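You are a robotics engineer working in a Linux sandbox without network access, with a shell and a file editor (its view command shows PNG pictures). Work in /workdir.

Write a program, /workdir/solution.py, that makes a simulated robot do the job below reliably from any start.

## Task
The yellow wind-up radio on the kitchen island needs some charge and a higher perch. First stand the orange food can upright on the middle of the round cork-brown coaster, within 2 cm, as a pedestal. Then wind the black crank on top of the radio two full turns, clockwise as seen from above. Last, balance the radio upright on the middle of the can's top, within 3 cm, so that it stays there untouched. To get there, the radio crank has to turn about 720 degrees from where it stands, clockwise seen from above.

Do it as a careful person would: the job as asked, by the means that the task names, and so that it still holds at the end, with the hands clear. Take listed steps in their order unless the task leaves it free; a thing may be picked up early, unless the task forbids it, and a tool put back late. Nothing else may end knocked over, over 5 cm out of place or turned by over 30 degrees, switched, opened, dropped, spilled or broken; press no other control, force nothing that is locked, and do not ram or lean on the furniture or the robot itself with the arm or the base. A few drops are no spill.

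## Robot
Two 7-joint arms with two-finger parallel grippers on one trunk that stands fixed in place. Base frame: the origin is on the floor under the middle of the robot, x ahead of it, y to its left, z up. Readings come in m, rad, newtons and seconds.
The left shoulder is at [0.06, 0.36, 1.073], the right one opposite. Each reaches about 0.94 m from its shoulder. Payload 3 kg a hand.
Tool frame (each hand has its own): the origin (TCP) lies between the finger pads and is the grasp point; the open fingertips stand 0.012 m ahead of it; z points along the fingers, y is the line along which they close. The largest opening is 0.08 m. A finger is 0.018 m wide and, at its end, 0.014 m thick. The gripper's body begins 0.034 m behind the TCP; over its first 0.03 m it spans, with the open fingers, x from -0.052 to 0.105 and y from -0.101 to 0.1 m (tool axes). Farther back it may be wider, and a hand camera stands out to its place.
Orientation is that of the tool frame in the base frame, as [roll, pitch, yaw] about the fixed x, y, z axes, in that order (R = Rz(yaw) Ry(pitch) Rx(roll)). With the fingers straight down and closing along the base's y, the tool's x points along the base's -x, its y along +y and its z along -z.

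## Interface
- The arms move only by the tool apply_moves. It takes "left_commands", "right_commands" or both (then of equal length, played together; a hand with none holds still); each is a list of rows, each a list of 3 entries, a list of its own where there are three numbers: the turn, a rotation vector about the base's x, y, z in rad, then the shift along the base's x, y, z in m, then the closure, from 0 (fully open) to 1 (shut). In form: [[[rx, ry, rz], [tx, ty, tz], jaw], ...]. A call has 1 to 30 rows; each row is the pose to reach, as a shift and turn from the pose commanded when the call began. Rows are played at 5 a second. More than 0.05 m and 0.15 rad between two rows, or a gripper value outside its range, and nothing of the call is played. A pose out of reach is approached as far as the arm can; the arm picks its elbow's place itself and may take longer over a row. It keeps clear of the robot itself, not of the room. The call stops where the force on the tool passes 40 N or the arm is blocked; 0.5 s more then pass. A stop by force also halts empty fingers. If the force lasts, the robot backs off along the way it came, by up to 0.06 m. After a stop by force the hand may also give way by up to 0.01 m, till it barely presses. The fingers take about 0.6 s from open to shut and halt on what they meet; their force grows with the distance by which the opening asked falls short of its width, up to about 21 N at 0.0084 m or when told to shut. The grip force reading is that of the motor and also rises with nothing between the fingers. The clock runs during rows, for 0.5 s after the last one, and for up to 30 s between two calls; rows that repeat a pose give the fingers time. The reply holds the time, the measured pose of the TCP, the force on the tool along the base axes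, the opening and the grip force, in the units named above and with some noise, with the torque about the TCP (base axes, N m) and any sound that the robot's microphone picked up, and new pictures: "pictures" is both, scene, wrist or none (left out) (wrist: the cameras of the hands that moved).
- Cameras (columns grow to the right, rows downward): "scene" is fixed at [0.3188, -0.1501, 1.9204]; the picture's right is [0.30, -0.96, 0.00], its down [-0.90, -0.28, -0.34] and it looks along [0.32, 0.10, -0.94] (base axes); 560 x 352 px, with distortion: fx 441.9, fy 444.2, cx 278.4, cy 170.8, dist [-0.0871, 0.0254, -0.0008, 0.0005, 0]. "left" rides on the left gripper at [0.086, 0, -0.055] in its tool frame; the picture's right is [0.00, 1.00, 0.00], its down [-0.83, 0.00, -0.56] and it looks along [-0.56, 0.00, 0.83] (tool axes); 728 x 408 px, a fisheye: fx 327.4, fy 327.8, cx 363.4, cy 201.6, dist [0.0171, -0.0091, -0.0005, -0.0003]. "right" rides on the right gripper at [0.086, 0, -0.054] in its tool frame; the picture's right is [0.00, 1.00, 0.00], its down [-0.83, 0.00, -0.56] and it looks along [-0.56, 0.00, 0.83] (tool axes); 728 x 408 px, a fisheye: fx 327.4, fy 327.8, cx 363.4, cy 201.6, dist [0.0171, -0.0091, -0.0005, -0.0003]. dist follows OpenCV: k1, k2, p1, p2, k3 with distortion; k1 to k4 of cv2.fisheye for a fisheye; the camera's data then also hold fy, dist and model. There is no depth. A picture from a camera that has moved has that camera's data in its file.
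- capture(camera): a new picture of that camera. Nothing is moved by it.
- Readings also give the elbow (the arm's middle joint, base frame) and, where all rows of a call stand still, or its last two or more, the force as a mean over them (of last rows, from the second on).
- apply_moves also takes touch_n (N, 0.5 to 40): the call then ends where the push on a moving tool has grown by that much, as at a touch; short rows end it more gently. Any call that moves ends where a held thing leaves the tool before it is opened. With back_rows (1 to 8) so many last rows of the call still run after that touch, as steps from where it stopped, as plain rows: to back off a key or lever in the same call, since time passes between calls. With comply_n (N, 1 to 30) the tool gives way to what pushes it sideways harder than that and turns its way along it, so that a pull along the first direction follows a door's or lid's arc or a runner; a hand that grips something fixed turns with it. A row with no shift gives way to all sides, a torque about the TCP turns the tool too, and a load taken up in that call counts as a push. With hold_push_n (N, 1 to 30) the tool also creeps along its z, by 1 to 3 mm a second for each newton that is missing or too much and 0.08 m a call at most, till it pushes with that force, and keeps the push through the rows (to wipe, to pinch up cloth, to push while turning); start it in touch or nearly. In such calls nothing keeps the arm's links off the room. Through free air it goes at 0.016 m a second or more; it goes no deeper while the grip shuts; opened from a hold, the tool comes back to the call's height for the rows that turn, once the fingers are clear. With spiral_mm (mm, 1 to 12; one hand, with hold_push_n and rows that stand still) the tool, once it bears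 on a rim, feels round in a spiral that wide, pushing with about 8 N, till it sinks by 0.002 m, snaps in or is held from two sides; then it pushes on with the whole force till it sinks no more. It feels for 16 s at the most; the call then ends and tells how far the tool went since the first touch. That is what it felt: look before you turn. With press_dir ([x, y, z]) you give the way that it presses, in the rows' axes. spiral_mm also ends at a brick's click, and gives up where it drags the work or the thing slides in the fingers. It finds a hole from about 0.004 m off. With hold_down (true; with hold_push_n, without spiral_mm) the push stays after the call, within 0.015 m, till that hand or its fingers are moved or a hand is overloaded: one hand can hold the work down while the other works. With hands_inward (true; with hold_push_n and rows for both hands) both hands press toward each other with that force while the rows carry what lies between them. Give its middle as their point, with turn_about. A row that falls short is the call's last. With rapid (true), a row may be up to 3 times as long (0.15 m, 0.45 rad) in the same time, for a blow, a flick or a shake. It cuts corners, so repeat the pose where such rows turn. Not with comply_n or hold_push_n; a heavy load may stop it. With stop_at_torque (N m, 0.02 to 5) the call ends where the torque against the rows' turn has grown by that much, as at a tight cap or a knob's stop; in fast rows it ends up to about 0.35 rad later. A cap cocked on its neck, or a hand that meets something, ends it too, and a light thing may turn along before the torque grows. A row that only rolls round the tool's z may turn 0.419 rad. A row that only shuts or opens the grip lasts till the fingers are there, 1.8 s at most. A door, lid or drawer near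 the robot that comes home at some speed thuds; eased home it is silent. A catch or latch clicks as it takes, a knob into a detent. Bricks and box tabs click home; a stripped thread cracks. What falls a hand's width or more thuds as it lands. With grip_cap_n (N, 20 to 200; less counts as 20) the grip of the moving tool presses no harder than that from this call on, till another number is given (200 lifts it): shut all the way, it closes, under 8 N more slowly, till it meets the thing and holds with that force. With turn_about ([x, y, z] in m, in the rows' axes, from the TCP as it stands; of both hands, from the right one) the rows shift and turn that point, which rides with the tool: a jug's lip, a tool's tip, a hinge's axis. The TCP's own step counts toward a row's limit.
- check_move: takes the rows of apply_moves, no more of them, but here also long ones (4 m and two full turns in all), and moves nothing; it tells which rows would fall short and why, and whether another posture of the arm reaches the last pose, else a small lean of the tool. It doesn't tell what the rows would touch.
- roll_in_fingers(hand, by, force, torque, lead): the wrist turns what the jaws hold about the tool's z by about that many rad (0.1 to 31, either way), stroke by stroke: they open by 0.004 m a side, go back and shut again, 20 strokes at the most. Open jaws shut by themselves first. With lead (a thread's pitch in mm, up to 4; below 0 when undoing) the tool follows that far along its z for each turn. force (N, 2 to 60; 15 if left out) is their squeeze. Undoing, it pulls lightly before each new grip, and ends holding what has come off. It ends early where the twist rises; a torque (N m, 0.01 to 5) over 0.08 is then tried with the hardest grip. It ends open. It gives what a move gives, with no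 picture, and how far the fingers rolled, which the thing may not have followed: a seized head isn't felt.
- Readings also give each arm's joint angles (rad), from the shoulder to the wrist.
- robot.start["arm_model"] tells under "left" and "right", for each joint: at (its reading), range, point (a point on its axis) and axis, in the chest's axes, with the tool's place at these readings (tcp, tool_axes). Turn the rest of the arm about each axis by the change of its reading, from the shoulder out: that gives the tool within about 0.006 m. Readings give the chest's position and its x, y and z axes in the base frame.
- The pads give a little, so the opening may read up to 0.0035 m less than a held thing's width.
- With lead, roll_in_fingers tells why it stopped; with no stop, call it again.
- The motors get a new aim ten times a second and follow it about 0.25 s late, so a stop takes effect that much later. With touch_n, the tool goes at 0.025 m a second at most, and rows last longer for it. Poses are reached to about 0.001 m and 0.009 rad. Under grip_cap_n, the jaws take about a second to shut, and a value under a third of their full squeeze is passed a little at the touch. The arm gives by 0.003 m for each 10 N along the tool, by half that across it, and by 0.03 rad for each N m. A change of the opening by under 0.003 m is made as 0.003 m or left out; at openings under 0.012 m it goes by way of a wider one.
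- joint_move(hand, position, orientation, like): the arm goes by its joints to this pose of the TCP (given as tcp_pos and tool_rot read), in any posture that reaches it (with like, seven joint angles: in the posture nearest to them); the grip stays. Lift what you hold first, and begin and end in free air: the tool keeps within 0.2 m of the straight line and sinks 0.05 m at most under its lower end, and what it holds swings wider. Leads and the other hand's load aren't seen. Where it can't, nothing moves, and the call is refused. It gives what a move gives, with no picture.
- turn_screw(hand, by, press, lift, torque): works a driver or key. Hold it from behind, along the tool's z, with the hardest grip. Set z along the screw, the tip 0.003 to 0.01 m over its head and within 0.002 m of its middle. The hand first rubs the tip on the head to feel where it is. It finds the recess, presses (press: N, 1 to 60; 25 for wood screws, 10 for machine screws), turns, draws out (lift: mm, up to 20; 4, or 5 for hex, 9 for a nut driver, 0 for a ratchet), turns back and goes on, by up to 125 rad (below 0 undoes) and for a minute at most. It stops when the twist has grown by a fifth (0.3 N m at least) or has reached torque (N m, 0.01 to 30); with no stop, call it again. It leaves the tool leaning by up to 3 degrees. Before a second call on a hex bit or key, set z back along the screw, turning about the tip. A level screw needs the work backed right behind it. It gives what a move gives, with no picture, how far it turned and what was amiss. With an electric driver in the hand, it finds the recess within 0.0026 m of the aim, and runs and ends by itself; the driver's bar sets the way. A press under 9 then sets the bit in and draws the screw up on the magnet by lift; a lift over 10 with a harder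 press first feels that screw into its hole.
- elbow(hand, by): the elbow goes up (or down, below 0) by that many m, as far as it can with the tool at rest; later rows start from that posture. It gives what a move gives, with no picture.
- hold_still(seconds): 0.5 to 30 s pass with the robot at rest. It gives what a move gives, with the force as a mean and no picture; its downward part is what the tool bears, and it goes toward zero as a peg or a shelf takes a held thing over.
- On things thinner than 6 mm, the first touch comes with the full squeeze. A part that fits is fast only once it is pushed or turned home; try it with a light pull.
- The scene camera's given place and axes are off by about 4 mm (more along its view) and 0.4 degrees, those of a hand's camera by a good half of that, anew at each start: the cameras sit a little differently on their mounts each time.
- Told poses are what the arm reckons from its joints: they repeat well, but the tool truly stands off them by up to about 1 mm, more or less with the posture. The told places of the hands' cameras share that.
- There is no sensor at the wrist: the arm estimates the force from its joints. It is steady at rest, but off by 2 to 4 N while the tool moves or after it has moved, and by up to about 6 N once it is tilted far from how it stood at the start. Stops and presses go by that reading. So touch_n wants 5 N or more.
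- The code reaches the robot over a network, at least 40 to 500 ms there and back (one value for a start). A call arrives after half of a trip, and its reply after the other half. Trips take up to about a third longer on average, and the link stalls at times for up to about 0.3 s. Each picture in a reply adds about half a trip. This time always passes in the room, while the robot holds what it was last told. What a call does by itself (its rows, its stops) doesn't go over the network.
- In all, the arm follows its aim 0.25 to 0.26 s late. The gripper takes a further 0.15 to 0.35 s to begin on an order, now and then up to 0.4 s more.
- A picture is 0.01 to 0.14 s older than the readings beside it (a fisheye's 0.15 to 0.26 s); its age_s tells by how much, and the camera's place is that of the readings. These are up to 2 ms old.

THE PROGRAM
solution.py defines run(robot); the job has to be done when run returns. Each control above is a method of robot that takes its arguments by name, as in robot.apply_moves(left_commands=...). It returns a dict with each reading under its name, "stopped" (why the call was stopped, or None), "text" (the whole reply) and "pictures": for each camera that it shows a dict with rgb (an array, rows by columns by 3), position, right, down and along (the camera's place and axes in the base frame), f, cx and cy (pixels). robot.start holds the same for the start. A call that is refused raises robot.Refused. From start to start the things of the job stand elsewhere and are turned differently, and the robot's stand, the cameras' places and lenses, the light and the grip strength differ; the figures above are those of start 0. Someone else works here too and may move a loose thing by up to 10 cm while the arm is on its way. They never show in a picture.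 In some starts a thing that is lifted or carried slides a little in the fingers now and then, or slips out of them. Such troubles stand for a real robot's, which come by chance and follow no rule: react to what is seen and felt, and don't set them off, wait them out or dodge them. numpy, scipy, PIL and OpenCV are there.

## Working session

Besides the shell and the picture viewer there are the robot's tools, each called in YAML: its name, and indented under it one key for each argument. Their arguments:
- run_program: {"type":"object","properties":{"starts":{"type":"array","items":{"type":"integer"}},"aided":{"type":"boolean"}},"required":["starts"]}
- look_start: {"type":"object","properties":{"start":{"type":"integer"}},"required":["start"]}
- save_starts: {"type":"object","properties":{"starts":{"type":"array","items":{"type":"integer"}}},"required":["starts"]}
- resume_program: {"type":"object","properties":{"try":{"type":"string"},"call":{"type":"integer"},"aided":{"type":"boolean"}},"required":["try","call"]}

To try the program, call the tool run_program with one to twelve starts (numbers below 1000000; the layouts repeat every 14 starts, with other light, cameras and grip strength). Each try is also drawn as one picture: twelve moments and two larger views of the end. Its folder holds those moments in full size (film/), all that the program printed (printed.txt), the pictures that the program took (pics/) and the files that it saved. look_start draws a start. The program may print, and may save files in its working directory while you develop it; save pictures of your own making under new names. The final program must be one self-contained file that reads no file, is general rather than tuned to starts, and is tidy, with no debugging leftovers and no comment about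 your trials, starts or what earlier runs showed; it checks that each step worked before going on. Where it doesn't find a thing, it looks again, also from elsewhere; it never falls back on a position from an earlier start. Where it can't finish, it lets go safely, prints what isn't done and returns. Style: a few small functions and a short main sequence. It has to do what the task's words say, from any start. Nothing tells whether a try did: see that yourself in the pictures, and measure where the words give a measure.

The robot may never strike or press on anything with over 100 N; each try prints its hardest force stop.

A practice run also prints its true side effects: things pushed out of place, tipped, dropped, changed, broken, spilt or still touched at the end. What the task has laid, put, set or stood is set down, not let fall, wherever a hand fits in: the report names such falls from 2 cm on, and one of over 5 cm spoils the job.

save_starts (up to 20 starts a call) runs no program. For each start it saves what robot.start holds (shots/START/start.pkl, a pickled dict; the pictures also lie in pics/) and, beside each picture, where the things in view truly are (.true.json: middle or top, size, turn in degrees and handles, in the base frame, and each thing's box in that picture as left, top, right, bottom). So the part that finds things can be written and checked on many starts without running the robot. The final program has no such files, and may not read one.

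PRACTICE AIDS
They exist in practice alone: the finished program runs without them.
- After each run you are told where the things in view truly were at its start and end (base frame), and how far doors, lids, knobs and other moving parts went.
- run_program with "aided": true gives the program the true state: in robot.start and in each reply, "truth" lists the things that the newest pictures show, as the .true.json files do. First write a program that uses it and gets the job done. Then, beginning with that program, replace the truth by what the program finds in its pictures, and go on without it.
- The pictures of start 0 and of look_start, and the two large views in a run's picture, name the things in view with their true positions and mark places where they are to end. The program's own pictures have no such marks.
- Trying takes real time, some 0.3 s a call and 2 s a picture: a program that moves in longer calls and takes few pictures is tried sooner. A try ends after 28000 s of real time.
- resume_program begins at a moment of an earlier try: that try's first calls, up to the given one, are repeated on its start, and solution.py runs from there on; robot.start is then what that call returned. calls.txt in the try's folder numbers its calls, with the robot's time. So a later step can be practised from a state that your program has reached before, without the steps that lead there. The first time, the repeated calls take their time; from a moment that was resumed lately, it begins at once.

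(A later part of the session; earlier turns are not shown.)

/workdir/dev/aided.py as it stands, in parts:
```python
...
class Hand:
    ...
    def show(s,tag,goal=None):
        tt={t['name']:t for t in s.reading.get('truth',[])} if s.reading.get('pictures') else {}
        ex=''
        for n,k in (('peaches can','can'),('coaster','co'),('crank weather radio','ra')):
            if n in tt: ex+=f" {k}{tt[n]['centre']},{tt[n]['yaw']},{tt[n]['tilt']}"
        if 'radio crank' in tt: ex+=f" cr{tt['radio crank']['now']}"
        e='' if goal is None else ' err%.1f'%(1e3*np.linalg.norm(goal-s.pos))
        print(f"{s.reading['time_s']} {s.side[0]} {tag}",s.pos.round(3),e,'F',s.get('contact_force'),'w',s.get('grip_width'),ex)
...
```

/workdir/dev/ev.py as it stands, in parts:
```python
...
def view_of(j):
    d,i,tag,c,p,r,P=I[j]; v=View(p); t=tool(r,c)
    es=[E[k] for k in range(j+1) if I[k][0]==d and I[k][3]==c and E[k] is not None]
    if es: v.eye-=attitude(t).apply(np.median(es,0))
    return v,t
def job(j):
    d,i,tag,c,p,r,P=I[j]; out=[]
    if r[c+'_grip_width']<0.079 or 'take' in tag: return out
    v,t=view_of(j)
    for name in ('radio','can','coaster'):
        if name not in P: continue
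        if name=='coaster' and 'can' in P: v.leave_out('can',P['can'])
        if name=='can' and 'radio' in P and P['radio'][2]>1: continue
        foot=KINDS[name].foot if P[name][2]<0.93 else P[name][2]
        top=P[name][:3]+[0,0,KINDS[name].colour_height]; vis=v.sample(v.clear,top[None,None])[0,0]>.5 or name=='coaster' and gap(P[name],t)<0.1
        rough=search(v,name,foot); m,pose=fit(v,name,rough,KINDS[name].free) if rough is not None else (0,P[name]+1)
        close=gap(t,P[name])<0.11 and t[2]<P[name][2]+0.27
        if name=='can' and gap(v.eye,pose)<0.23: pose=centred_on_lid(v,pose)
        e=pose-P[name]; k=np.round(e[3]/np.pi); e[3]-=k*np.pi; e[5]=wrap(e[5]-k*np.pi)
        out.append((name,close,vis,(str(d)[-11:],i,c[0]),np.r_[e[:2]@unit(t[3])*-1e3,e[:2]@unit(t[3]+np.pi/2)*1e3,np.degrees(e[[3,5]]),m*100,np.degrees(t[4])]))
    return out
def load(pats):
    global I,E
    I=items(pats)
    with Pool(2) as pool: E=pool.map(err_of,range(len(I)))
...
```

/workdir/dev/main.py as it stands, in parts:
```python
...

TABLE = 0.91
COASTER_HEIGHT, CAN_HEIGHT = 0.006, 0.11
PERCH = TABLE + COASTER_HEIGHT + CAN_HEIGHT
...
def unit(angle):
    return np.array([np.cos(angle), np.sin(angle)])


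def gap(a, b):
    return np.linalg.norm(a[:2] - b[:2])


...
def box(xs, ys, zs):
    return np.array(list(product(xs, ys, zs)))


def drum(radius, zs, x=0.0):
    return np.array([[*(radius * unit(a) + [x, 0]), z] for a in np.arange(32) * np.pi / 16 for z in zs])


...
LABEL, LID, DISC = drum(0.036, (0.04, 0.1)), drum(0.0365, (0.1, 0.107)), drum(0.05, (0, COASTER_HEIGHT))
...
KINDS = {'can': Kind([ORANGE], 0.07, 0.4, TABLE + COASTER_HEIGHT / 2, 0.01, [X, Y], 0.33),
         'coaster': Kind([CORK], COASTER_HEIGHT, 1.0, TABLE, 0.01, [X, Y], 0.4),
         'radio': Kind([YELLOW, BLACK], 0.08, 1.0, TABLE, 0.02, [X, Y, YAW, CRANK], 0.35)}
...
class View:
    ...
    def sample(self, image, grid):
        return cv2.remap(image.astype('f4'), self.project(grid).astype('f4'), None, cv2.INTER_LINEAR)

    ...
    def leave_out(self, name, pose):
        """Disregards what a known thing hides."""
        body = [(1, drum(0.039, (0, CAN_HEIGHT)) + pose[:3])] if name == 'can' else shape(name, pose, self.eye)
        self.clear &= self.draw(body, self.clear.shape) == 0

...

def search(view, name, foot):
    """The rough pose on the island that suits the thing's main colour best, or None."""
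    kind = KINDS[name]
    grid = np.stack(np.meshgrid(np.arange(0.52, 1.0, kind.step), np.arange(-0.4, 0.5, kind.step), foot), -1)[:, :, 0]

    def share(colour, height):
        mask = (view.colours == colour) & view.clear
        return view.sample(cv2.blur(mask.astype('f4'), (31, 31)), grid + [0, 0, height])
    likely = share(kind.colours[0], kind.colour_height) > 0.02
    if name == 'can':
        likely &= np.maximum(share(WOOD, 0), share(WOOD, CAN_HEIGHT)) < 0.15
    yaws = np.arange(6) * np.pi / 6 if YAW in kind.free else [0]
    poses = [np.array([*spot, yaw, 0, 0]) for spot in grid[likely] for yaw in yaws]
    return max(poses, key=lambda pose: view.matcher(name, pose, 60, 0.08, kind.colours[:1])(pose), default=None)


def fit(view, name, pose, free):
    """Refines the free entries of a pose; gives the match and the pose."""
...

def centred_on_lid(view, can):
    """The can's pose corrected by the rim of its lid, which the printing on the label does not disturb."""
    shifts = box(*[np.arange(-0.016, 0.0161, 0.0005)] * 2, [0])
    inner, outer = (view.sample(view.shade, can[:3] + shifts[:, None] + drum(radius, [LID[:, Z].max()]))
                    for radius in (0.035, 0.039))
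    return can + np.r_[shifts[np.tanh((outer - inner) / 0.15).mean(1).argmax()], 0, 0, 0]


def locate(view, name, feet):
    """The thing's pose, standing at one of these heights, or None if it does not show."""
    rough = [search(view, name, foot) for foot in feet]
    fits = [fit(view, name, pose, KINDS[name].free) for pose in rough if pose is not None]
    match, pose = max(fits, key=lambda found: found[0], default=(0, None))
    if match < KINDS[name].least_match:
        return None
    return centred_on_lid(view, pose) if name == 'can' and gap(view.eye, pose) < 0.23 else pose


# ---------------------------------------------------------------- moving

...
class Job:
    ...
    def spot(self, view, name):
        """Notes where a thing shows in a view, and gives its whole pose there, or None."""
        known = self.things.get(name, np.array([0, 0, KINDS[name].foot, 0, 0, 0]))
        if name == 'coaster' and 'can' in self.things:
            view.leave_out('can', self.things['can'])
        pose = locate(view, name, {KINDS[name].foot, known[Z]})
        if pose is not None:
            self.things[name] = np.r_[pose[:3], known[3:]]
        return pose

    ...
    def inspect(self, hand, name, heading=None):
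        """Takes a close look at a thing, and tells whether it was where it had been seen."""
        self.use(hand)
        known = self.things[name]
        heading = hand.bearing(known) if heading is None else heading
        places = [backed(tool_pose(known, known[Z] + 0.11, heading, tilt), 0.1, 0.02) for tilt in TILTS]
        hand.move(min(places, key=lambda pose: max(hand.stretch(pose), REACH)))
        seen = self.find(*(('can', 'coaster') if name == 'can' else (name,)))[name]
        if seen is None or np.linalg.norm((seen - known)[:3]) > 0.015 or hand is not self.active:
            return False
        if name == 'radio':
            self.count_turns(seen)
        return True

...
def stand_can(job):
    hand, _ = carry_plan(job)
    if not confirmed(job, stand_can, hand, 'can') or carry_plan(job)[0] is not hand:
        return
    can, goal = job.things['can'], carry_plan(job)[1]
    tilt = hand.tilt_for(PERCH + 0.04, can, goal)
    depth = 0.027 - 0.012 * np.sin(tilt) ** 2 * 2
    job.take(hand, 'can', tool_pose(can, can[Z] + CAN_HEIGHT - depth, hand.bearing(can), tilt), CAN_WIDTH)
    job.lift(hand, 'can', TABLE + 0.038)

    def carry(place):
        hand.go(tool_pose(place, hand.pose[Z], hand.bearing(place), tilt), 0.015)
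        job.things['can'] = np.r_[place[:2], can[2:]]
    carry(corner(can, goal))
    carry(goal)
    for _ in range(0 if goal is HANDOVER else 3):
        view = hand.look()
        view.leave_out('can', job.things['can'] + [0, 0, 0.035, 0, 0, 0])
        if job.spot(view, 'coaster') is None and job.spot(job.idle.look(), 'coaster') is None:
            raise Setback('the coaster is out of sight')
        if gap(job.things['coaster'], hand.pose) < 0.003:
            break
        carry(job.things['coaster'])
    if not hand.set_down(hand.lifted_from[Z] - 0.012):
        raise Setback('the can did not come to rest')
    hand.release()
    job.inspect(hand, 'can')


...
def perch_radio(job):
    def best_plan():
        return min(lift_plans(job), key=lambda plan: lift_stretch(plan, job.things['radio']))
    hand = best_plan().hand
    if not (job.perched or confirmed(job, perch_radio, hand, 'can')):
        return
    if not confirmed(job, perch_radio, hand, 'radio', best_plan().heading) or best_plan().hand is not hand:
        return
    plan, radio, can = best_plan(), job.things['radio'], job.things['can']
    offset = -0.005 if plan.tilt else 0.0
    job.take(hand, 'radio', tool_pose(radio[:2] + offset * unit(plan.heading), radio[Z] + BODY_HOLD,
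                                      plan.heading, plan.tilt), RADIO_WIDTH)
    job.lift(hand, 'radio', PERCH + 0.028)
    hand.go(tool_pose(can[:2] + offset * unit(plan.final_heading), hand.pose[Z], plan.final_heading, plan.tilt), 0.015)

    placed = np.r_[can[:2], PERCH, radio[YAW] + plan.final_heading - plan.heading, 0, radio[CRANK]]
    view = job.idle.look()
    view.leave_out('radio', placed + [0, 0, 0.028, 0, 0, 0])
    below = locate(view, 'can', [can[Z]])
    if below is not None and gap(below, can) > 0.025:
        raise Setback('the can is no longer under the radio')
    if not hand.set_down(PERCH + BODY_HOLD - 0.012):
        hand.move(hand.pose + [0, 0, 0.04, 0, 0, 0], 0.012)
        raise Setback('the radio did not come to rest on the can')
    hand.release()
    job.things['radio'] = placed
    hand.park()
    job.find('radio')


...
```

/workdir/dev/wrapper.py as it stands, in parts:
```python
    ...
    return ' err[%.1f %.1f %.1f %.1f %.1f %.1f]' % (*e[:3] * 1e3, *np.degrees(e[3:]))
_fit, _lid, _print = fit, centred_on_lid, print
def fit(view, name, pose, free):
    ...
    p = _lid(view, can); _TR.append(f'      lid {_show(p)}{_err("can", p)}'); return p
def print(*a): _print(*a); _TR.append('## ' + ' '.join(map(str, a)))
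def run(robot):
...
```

```bash
cd /workdir/dev; cat > lid.py <<'EOF'
import ev, main; from main import *; import pickle
from multiprocessing import Pool
def prep(j):
    d,i,tag,c,p,r,P=ev.I[j]
    if 'can' not in P or r[c+'_grip_width']<0.079 or 'take' in tag or ('radio' in P and P['radio'][2]>1): return None
    v,t=ev.view_of(j)
    if gap(v.eye,P['can'])>0.25 or v.sample(v.clear,(P['can'][:3]+[0,0,.1])[None,None])[0,0]<.5: return None
    q=search(v,'can',KINDS['can'].foot)
    if q is None: return None
    m,q=fit(v,'can',q,[X,Y])
    return (str(d)[-11:],i,c[0]),v,t,q,m,P['can']
if __name__=='__main__':
    ev.load('start,010*,013*')
    with Pool(2) as pool: R=[x for x in pool.map(prep,range(len(ev.I))) if x]
    pickle.dump(R,open('/tmp/lid.pkl','wb')); print(len(R))
EOF
python lid.py; cat > lid2.py <<'EOF'
from main import *; import pickle
np.set_printoptions(precision=1,suppress=True,linewidth=170)
R=pickle.load(open('/tmp/lid.pkl','rb'))
top=LID[:,Z].max()
def rings(view,can,radii,img=None):
    shifts = box(*[np.arange(-0.012, 0.0121, 0.0005)] * 2, [0])
    return shifts,np.array([view.sample(view.shade if img is None else img, can[:3] + shifts[:, None] + drum(radius, [top])) for radius in radii])
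def A(view,can):
    s,r=rings(view,can,np.arange(0.031,0.042,0.001))
    sc=np.tanh((r[3:]-r[:-3])/0.15).mean(2).max(0); return can+np.r_[s[sc.argmax()],0,0,0]
def B(view,can):
    s,r=rings(view,can,np.arange(0.029,0.042,0.001))
    sc=np.abs(np.tanh((r[1:]-r[:-1])/0.1)).mean(2); sc=(sc**3).sum(0); return can+np.r_[s[sc.argmax()],0,0,0]
def C(view,can):
    s,r=rings(view,can,np.arange(0.026,0.042,0.001))
    sc=(np.tanh((r[1:]-r[:-1])/0.1).mean(2)**2).sum(0); return can+np.r_[s[sc.argmax()],0,0,0]
def D(view,can):
    s,r=rings(view,can,np.arange(0.028,0.042,0.001))
    sc=(np.tanh((r[2:]-r[:-2])/0.05).mean(2)**2).sum(0); return can+np.r_[s[sc.argmax()],0,0,0]
for k,v,t,q,m,P in R:
    out=[]
    for f in (lambda v,q:q,centred_on_lid,A,B,C,D):
        e=f(v,q)-P; out.append('%5.1f %5.1f'%(e[:2]@unit(t[3])*-1e3,e[:2]@unit(t[3]+np.pi/2)*1e3))
    print('%-26s d%.2f h%.2f z%.0f m%.2f'%(k,gap(v.eye,P),v.eye[2]-1.02,(P[2]-.91)*1e3,m),' | '.join(out))
EOF
python lid2.py
```

```text
27
('5', 0, 'l')              d0.18 h0.27 z0 m0.49  -1.3  -0.8 |   2.2  -1.3 |   2.2  -1.3 |   2.2  -1.3 |   1.7  -1.3 |   0.7  -1.3
('104', 0, 'l')            d0.23 h0.35 z0 m0.44   0.6   0.0 |   0.6   0.0 |   0.6   0.5 |   0.6   0.5 |   0.6   0.5 |   0.6   0.5
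('106', 0, 'l')            d0.17 h0.28 z0 m0.84   0.6   0.5 |   2.6  -1.0 |   2.6  -0.5 |   2.1  -0.0 |   1.1  -0.0 |   1.1  -0.0
('112', 0, 'l')            d0.23 h0.28 z0 m0.66  -0.7   1.3 |   1.3   0.8 |   0.8   1.3 |   0.8   1.3 |   0.8   0.3 |   0.8   0.3
('113', 0, 'l')            d0.23 h0.30 z0 m0.52  -0.4  -0.5 |   4.1  -0.5 |   4.1  -0.5 |   6.1  -0.0 |   3.6  -1.0 |   3.6  -1.0
('010_start0', 1, 'l')     d0.09 h0.11 z0 m0.89   2.0   0.1 |   2.1  -0.6 |   1.7  -0.3 |   1.7  -0.3 |   1.3   0.0 |   1.6   0.4
('010_start0', 6, 'l')     d0.09 h0.14 z6 m0.90   0.5   0.1 |  -1.5   0.5 |  -1.1   0.3 |  -1.1   0.3 |  -1.1   0.3 |  -1.8   1.1
('010_start0', 15, 'r')    d0.15 h0.13 z6 m0.58   1.0  -4.8 |  -0.0  -8.4 |   0.2 -10.4 |   0.0  -8.9 |   0.0  -8.9 |   0.4  -7.9
('010_start0', 17, 'r')    d0.14 h0.13 z6 m0.89   2.6  -4.5 |   1.4  -8.4 |   1.4  -9.4 |  -0.6  -9.3 |   2.4  -8.0 |   2.0  -7.4
('010_start1', 1, 'l')     d0.09 h0.11 z0 m0.58   1.5   0.3 |   2.1  -0.9 |   2.7  -0.6 |   2.9  -0.1 |   2.4   0.0 |   1.9   0.2
('010_start1', 6, 'l')     d0.09 h0.12 z6 m0.58   0.4   0.3 |  -1.4   0.2 |  -1.7  -0.2 |  -1.9  -0.7 |  -1.9   0.4 |  -1.9   0.4
('010_start11', 1, 'r')    d0.09 h0.10 z0 m0.57   1.0  -1.3 |   5.8  -4.6 |   4.4  -0.3 |   4.8  -1.2 |   4.2  -1.0 |   4.6  -0.8
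('010_start11', 6, 'r')    d0.09 h0.10 z6 m0.66  -2.3  -1.2 |  -1.2  -0.9 |  -0.1  -1.4 |   0.3  -0.3 |  -0.8  -0.6 |  -1.5  -0.5
('010_start11', 12, 'r')   d0.24 h0.10 z6 m0.60  -4.2   3.6 |  -1.4  -5.5 |   1.4  -3.9 |  -1.9  -0.5 |   0.5  -4.6 |   0.1  -5.2
('010_start11', 16, 'r')   d0.24 h0.13 z6 m0.66  -2.9  -0.8 |   3.4   1.1 |   2.4   0.9 |   0.5   0.5 |   2.9   1.0 |   2.9   1.0
('010_start2', 1, 'r')     d0.09 h0.11 z0 m0.73   1.8  -0.8 |   2.3  -2.2 |   4.8  -0.3 |   4.3  -0.4 |   4.2   0.0 |   3.7  -0.1
('010_start2', 6, 'r')     d0.09 h0.12 z6 m0.76   0.4   0.1 |   0.0  -0.2 |   0.7  -0.3 |   0.8   0.4 |   0.0  -0.2 |  -0.7  -0.1
('010_start3', 1, 'l')     d0.09 h0.10 z0 m0.81   0.4   0.9 |   6.5   7.5 |   3.7  -0.6 |   6.5   0.4 |   2.1   2.1 |   3.1   1.8
('010_start3', 4, 'l')     d0.08 h0.10 z0 m0.14 -26.6 -212.8 | -27.5 -191.9 | -28.2 -195.9 | -34.2 -211.0 | -35.3 -211.5 | -34.9 -211.1
('010_start3', 5, 'l')     d0.09 h0.11 z0 m0.83   0.1   0.7 |  -0.6   0.5 |   3.4   0.1 |   3.0   0.4 |   3.1  -0.3 |   2.7   0.0
('010_start3', 10, 'l')    d0.09 h0.12 z6 m0.85  -1.1   0.8 |  -0.6   0.2 |  -0.2  -0.4 |  -0.1   0.1 |  -1.2  -0.2 |  -1.2  -0.2
('010_start5', 0, 'l')     d0.18 h0.27 z0 m0.49  -1.3  -0.8 |   2.2  -1.3 |   2.2  -1.3 |   2.2  -1.3 |   1.7  -1.3 |   0.7  -1.3
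('010_start5', 1, 'l')     d0.09 h0.11 z0 m0.56   0.6  -1.0 |   3.3  -0.8 |   2.5  -1.6 |   2.7  -1.1 |   2.7  -1.1 |   2.4  -0.5
('010_start5', 6, 'l')     d0.09 h0.14 z6 m0.50  -0.4   0.1 |  -1.6  -0.5 |  -1.2  -0.7 |  -1.2  -0.7 |  -1.6  -0.5 |  -2.0   0.1
('013_start0', 1, 'l')     d0.11 h0.16 z0 m0.88   1.6   0.5 |   1.6   0.5 |   1.3   0.8 |   1.3   0.1 |   1.3   0.1 |   1.3   0.1
('013_start3', 1, 'l')     d0.12 h0.15 z0 m0.78   1.2  -0.3 |  -0.4   1.7 |   4.1  -0.8 |   4.0  -0.1 |   1.1   1.1 |   2.1   1.5
('013_start3', 10, 'l')    d0.10 h0.16 z0 m0.81   1.2   0.0 |   2.2  -0.3 |   2.6  -1.3 |   3.0  -1.0 |   2.3  -1.0 |   1.9  -0.7
```

```bash
cd /workdir/dev; cp main.py main_v1.py; python - <<'EOF'
import re
s=open('main.py').read()
a=s.index('def centred_on_lid'); b=s.index('def locate')
s=s[:a]+s[b:]
s=s.replace("""    if match < KINDS[name].least_match:
        return None
    return centred_on_lid(view, pose) if name == 'can' and gap(view.eye, pose) < 0.23 else pose
""","""    return pose if match >= KINDS[name].least_match else None
""")
s=s.replace("depth = 0.027 - 0.012 * np.sin(tilt) ** 2 * 2","depth = 0.027 - 0.024 * np.sin(tilt) ** 2")
open('main.py','w').write(s)
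w=open('wrapper.py').read()
w=w.replace("_fit, _lid, _print = fit, centred_on_lid, print","_fit, _print = fit, print")
a=w.index('def centred_on_lid'); b=w.index('def print')
w=w[:a]+w[b:]
open('wrapper.py','w').write(w)
e=open('ev.py').read()
e=e.replace("        if name=='can' and gap(v.eye,pose)<0.23: pose=centred_on_lid(v,pose)\n","")
open('ev.py','w').write(e)
EOF
time python ev.py 'start,010*,013*'; cd ..; cat dev/main.py dev/wrapper.py > solution.py; sed -n '/def go(self/,/def look/p' dev/main.py
```

```text
can close 18 good 16 mean [ 0.6 -0.   0.   0.  73.1] std [ 1.1  0.7  0.   0.  13. ] low [50.5 56.1 57.2 58.2 58.3]
    missed ('010_start3', 4, 'l') [ -26.6 -212.8    0.     0.    13.7    9.8]
    missed ('013_start3', 5, 'l') [-135.3 1407.7   57.3   57.3    0.     5.2]
can far 107 good 82 mean [-0.2 -0.6  0.   0.  62.6] std [ 2.7  3.6  0.   0.  13.3] low [23.1 36.5 39.6 44.3 48.6]
    wrong ('010_start0', 13, 'r') [ 272.5 -347.7    0.     0.    36.5   -0.3]
    wrong ('010_start1', 7, 'r') [  1.2 -45.    0.    0.   39.1  -0.1]
    wrong ('010_start2', 7, 'r') [  8.4 -42.2   0.    0.   45.3   0.1]
    wrong ('010_start2', 8, 'r') [26.7 44.9  0.   0.  56.6 -0. ]
    wrong ('010_start2', 11, 'r') [34.7 23.6  0.   0.  73.9 -0.1]
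    wrong ('010_start2', 12, 'r') [ 310.4 -300.9    0.     0.    50.2   -0.2]
    wrong ('010_start3', 11, 'r') [ 30.3 -65.1   0.    0.   47.3  -0.1]
    wrong ('010_start3', 16, 'r') [ 34.9 -59.7   0.    0.   34.6   0.3]
    missed ('100', 0, 'l') [-1.5  1.9  0.   0.  23.1  0. ]
coaster close 11 good 6 mean [ 0.2 -0.4  0.   0.  91.8] std [0.9 0.7 0.  0.  2.1] low [89.  89.6 91.9 92.  92.7]
    missed ('010_start0', 24, 'l') [-58.4  46.6   0.    0.    8.5  -0. ]
    missed ('010_start11', 24, 'l') [-152.8   63.1    0.     0.     1.9   -0.1]
    missed ('010_start2', 18, 'r') [-223.4  -63.6    0.     0.     3.5   -0.1]
    missed ('010_start3', 28, 'l') [-10.   43.4   0.    0.    3.9  -0.1]
    missed ('010_start5', 24, 'l') [-201.2   72.1    0.     0.     2.4    0.3]
coaster far 124 good 105 mean [ 0.6 -1.3  0.   0.  87. ] std [ 3.7  2.8  0.   0.  12.2] low [33.7 33.8 40.8 55.1 55.7]
    missed ('7', 0, 'r') [  5.9 -35.1   0.    0.   17.8  -0.1]
radio close 41 good 38 mean [ 0.1 -0.3 -0.  -0.7 68.7] std [1.5 0.7 1.1 1.7 7.9] low [55.9 56.9 57.  57.2 58.9]
    wrong ('010_start0', 18, 'l') [ 86.9  -5.8   6.7 -71.5  45.5   0.1]
    wrong ('010_start0', 24, 'l') [ 85.8   1.9  -0.1 -85.   39.   -0. ]
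    wrong ('010_start5', 7, 'r') [ 3.7 -0.8 -1.8 -8.1 63.7 19.9]
radio far 94 good 75 mean [-0.7 -4.7 -0.9  9.3 57.3] std [ 9.4  8.3 21.8 62.   7.5] low [30.1 36.5 39.1 41.7 42.3]
    wrong ('9', 0, 'l') [ 31.2 -32.3  59.6 136.   38.5   0. ]
    wrong ('12', 0, 'l') [-18.7 -30.3 -48.9  61.5  38.1  -0. ]
    wrong ('106', 0, 'l') [-34.7 -29.5 -26.7 102.5  41.   -0. ]
    wrong ('107', 0, 'r') [  22.5  -38.7  -84.8 -161.4   37.4    0.1]
    wrong ('010_start11', 6, 'r') [ -45.1    6.    56.2 -160.4   53.5   10.2]
    wrong ('010_start3', 1, 'l') [-34.1   5.4 -27.4  46.1  47.1  10. ]
    wrong ('010_start3', 29, 'l') [ -9.1  40.7  77.3 -47.1  63.1   0.5]
    wrong ('013_start0', 1, 'l') [-41.   -0.9 -41.5  87.3  43.1  -0. ]
    def go(self, goal, step=0.03):
        """A move that has to arrive, with whatever is held still in the fingers."""
        arrived = self.move(goal, step)
        if self.held_width and not self.holding:
            raise Setback(f'the {self.side} hand lost its hold')
        if not arrived:
            raise Setback(f'the {self.side} hand did not get through')

    def park(self, place=PARK):
        self.move(place * [1, self.sign, 1, self.sign, 1, 1], 0.04)

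    def look(self):
real	0m27.485s
user	0m49.380s
sys	0m0.396s
```

```bash
cd /workdir/dev; python show.py can 010_start0:13:r 010_start2:12:r 010_start3:11:r; cp v.png v1.png; python show.py radio 010_start0:18:l 010_start0:24:l 010_start3:29:l
```

```text
(no output)
```

View /workdir/dev/v1.png

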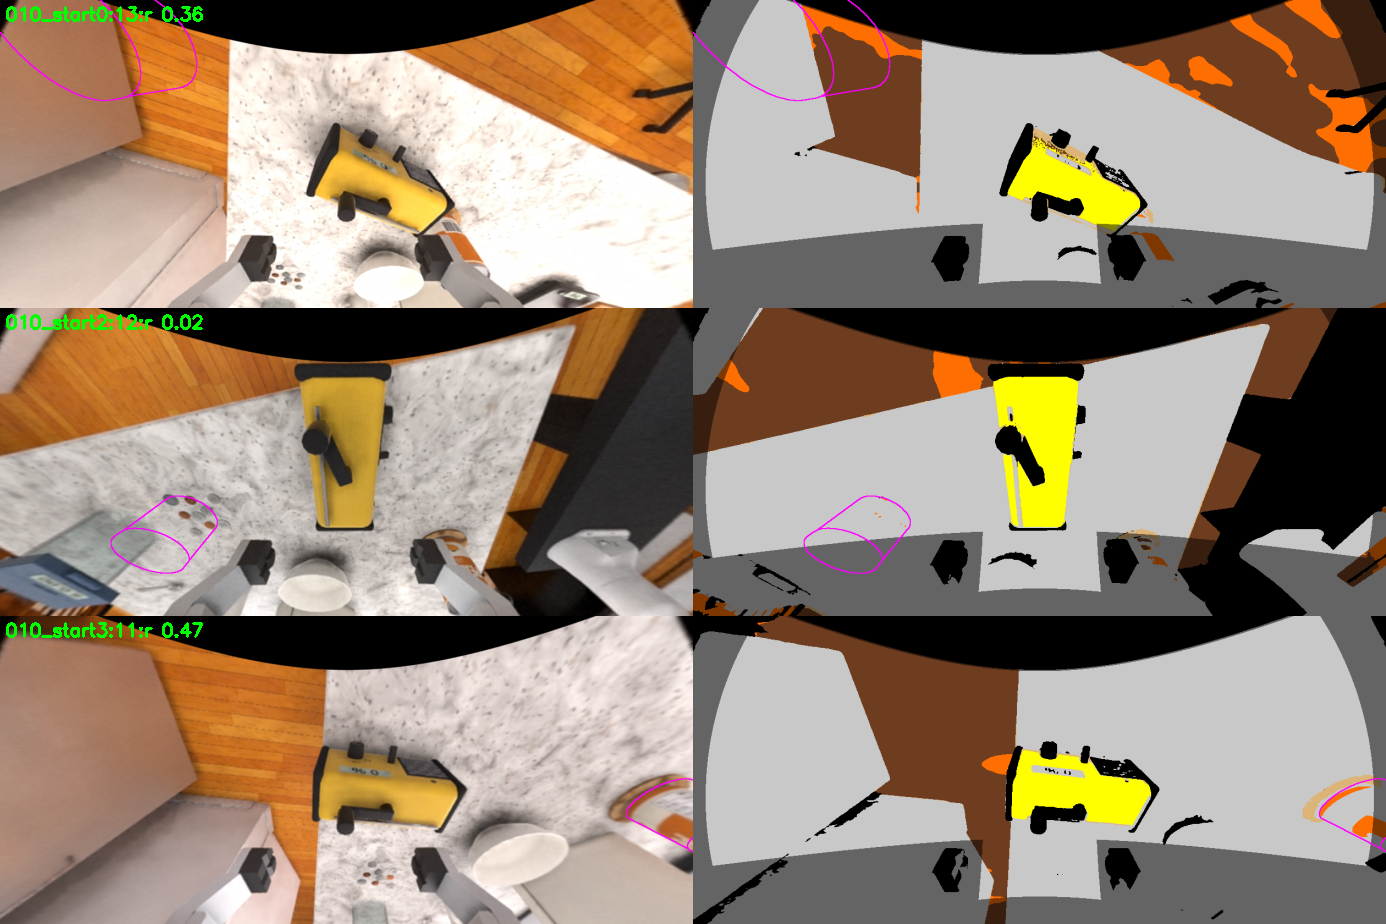

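View /workdir/dev/v.png

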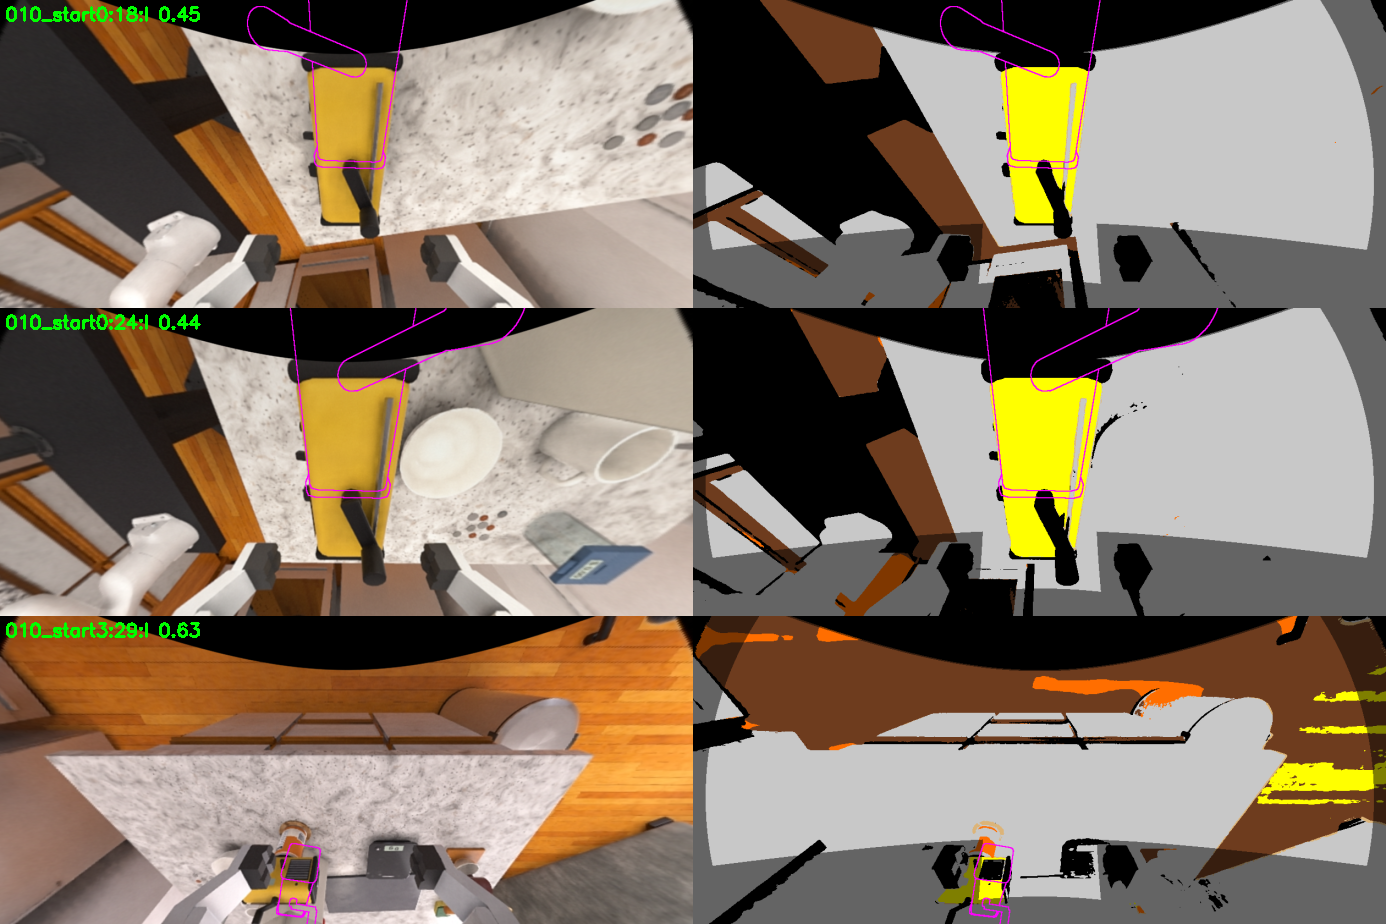

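```bash
cd /workdir/dev; python - <<'EOF'
s=open('main.py').read()
a=s.index('def locate'); b=s.index('# ---------------------------------------------------------------- moving')
s=s[:a]+'''def locate(view, name, known=None):
    """The thing's pose, found afresh or near its known one, or None if it does not show."""
    kind = KINDS[name]
    fits = [fit(view, name, pose, kind.free) for pose in (search(view, name), known) if pose is not None]
    fits = [(match, pose) for match, pose in fits if match >= kind.least_match and pose[X] > ISLAND_FRONT]
    return max(fits, key=lambda found: found[0], default=(0, None))[1]


'''+s[b:]
s=s.replace("TABLE = 0.91\n","TABLE, ISLAND_FRONT = 0.91, 0.5\n")
s=s.replace('''def search(view, name, foot):''','''def search(view, name):''')
s=s.replace('''    grid = np.stack(np.meshgrid(np.arange(0.52, 1.0, kind.step), np.arange(-0.4, 0.5, kind.step), foot), -1)[:, :, 0]
''','''    xs, ys = np.arange(ISLAND_FRONT + 0.02, 1.0, kind.step), np.arange(-0.4, 0.5, kind.step)
    grid = np.stack(np.meshgrid(xs, ys, kind.foot), -1)[:, :, 0]
''')
s=s.replace('''        known = self.things.get(name, np.array([0, 0, KINDS[name].foot, 0, 0, 0]))
        if name == 'coaster' and 'can' in self.things:
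            view.leave_out('can', self.things['can'])
        pose = locate(view, name, {KINDS[name].foot, known[Z]})
        if pose is not None:
            self.things[name] = np.r_[pose[:3], known[3:]]
''','''        if name == 'coaster' and 'can' in self.things:
            view.leave_out('can', self.things['can'])
        pose = locate(view, name, self.things.get(name))
        if pose is not None:
            self.things.setdefault(name, np.zeros(6))[:3] = pose[:3]
''')
s=s.replace("known = self.things[name]\n        heading","known = self.things[name].copy()\n        heading")
s=s.replace("locate(view, 'can', [can[Z]])","locate(view, 'can', can)")
open('main.py','w').write(s)
EOF
grep -n "job.things\[\|self.things\[" main.py
```

```text
361:        return self.things['radio'][Z] > PERCH - 0.01
371:            view.leave_out('can', self.things['can'])
394:        known = self.things[name].copy()
407:        radio = self.things['radio']
419:        match, seen = fit(hand.look(), name, self.things[name], [X, Y])
420:        if match < 0.3 or gap(seen, self.things[name]) > 0.02:
426:        hand.lifted_from, thing = hand.pose, self.things[name]
441:    can, coaster = job.things['can'], job.things['coaster']
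455:    radio, plans = job.things['radio'], []
462:        finals = np.linspace(sideways, hand.bearing(job.things['can']), 4)
470:    pose = tool_pose(job.things['can'], PERCH + BODY_HOLD, plan.final_heading, plan.tilt)
489:    radio, can, plans = job.things['radio'], job.things['can'], lift_plans(job)
502:    can, coaster, radio = (job.things[name] for name in KINDS)
525:    can, goal = job.things['can'], carry_plan(job)[1]
533:        job.things['can'] = np.r_[place[:2], can[2:]]
538:        view.leave_out('can', job.things['can'] + [0, 0, 0.035, 0, 0, 0])
541:        if gap(job.things['coaster'], hand.pose) < 0.003:
543:        carry(job.things['coaster'])
551:    radio = job.things['radio']
559:    hand = min(job.hands, key=lambda hand: gap(hand.shoulder, job.things['radio']))
562:    radio = job.things['radio']
574:    hand = min(job.hands, key=lambda hand: wind_stretch(hand, job.things['radio']))
575:    heading = hand.wrist_middle(job.things['radio']) + STROKE / 2
579:        radio = job.things['radio']
592:        return min(lift_plans(job), key=lambda plan: lift_stretch(plan, job.things['radio']))
598:    plan, radio, can = best_plan(), job.things['radio'], job.things['can']
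615:    job.things['radio'] = placed
```

```bash
cd /workdir; cat dev/main.py dev/wrapper.py > solution.py; python -c "import solution"
```

```text
(no output)
```

run_program:
  starts: [0,3]
  aided: true

```text
start 0: the program ran to its end; ended at 282 s after 119 calls; force stops 0; side effects: none; picture: runs/014_start0/film.png
truly, at the start (base frame, m): peaches can middle [0.592, -0.059, 0.965], turned 148.0 degrees; coaster middle [0.726, 0.085, 0.913], turned -170.0 degrees; radio crank middle [0.77, -0.227, 1.021], turned to -0.0 degrees (shut 0.0, open 360.0); crank weather radio middle [0.77, -0.193, 0.958], turned -90.0 degrees; radio band dial middle [0.726, -0.235, 0.94], turned to 0.0 degrees (shut 0.0, open 120.0); radio switch middle [0.726, -0.187, 0.943], turned to -0.0 degrees (shut 0.0, open 30.0)
truly, at the end (base frame, m): peaches can middle [0.729, 0.086, 0.971], turned 164.0 degrees; coaster middle [0.726, 0.085, 0.913], turned -170.0 degrees; radio crank middle [0.727, 0.054, 1.137], turned to 721.7 degrees (shut 0.0, open 360.0); crank weather radio middle [0.728, 0.087, 1.074], turned -90.0 degrees
truly, parts that move: radio crank turns from 0 (shut) to 360 (open) degrees: -0 at the start, -0.6 to 722.9 on the way, 721.7 at the end; radio band dial turns from 0 (shut) to 120 (open) degrees: 0 at the start, 0 to 0 on the way, 0 at the end; radio switch turns from 0 (shut) to 30 (open) degrees: -0 at the start, -0 to -0 on the way, -0 at the end; island right drawer slides from 0 (shut) to 390 (open) mm: 0 at the start, 0 to 0 on the way, 0 at the end; island middle top drawer slides from 0 (shut) to 390 (open) mm: 0 at the start, 0 to 0 on the way, 0 at the end
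Trying again: the left hand lost its hold
Done: the wound radio stands on the can on the coaster

start 3: the program ran to its end; ended at 256 s after 104 calls; force stops 0; side effects: none; picture: runs/014_start3/film.png
truly, at the start (base frame, m): peaches can middle [0.655, -0.134, 0.965], turned 54.0 degrees; coaster middle [0.758, 0.254, 0.913], turned 156.0 degrees; radio crank middle [0.767, -0.255, 1.021], turned to -0.0 degrees (shut 0.0, open 360.0); crank weather radio middle [0.767, -0.221, 0.958], turned -90.0 degrees; white paper bag middle [0.94, 0.24, 0.999]; cereal bowl middle [0.88, 0.05, 0.941], turned 180.0 degrees
truly, at the end (base frame, m): peaches can middle [0.759, 0.252, 0.971], turned 117.0 degrees; coaster middle [0.758, 0.254, 0.913], turned 156.0 degrees; radio crank middle [0.757, 0.223, 1.137], turned to 724.8 degrees (shut 0.0, open 360.0); crank weather radio middle [0.76, 0.256, 1.074], turned -90.0 degrees; radio switch middle [0.717, 0.263, 1.058], turned to -0.0 degrees (shut 0.0, open 30.0); radio band dial middle [0.716, 0.215, 1.056], turned to 0.0 degrees (shut 0.0, open 120.0)
truly, parts that move: radio crank turns from 0 (shut) to 360 (open) degrees: -0 at the start, -0.1 to 724.8 on the way, 724.8 at the end; radio switch turns from 0 (shut) to 30 (open) degrees: -0 at the start, -0 to -0 on the way, -0 at the end; radio band dial turns from 0 (shut) to 120 (open) degrees: 0 at the start, 0 to 0 on the way, 0 at the end; island right drawer slides from 0 (shut) to 390 (open) mm: 0 at the start, 0 to 0 on the way, 0 at the end; island middle top drawer slides from 0 (shut) to 390 (open) mm: 0 at the start, 0 to 0 on the way, 0 at the end; kitchen scale tare button slides from 0 (shut) to 2 (open)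 mm: -0 at the start, -0 to -0 on the way, -0 at the end
Trying again: the left hand lost its hold
Done: the wound radio stands on the can on the coaster
```

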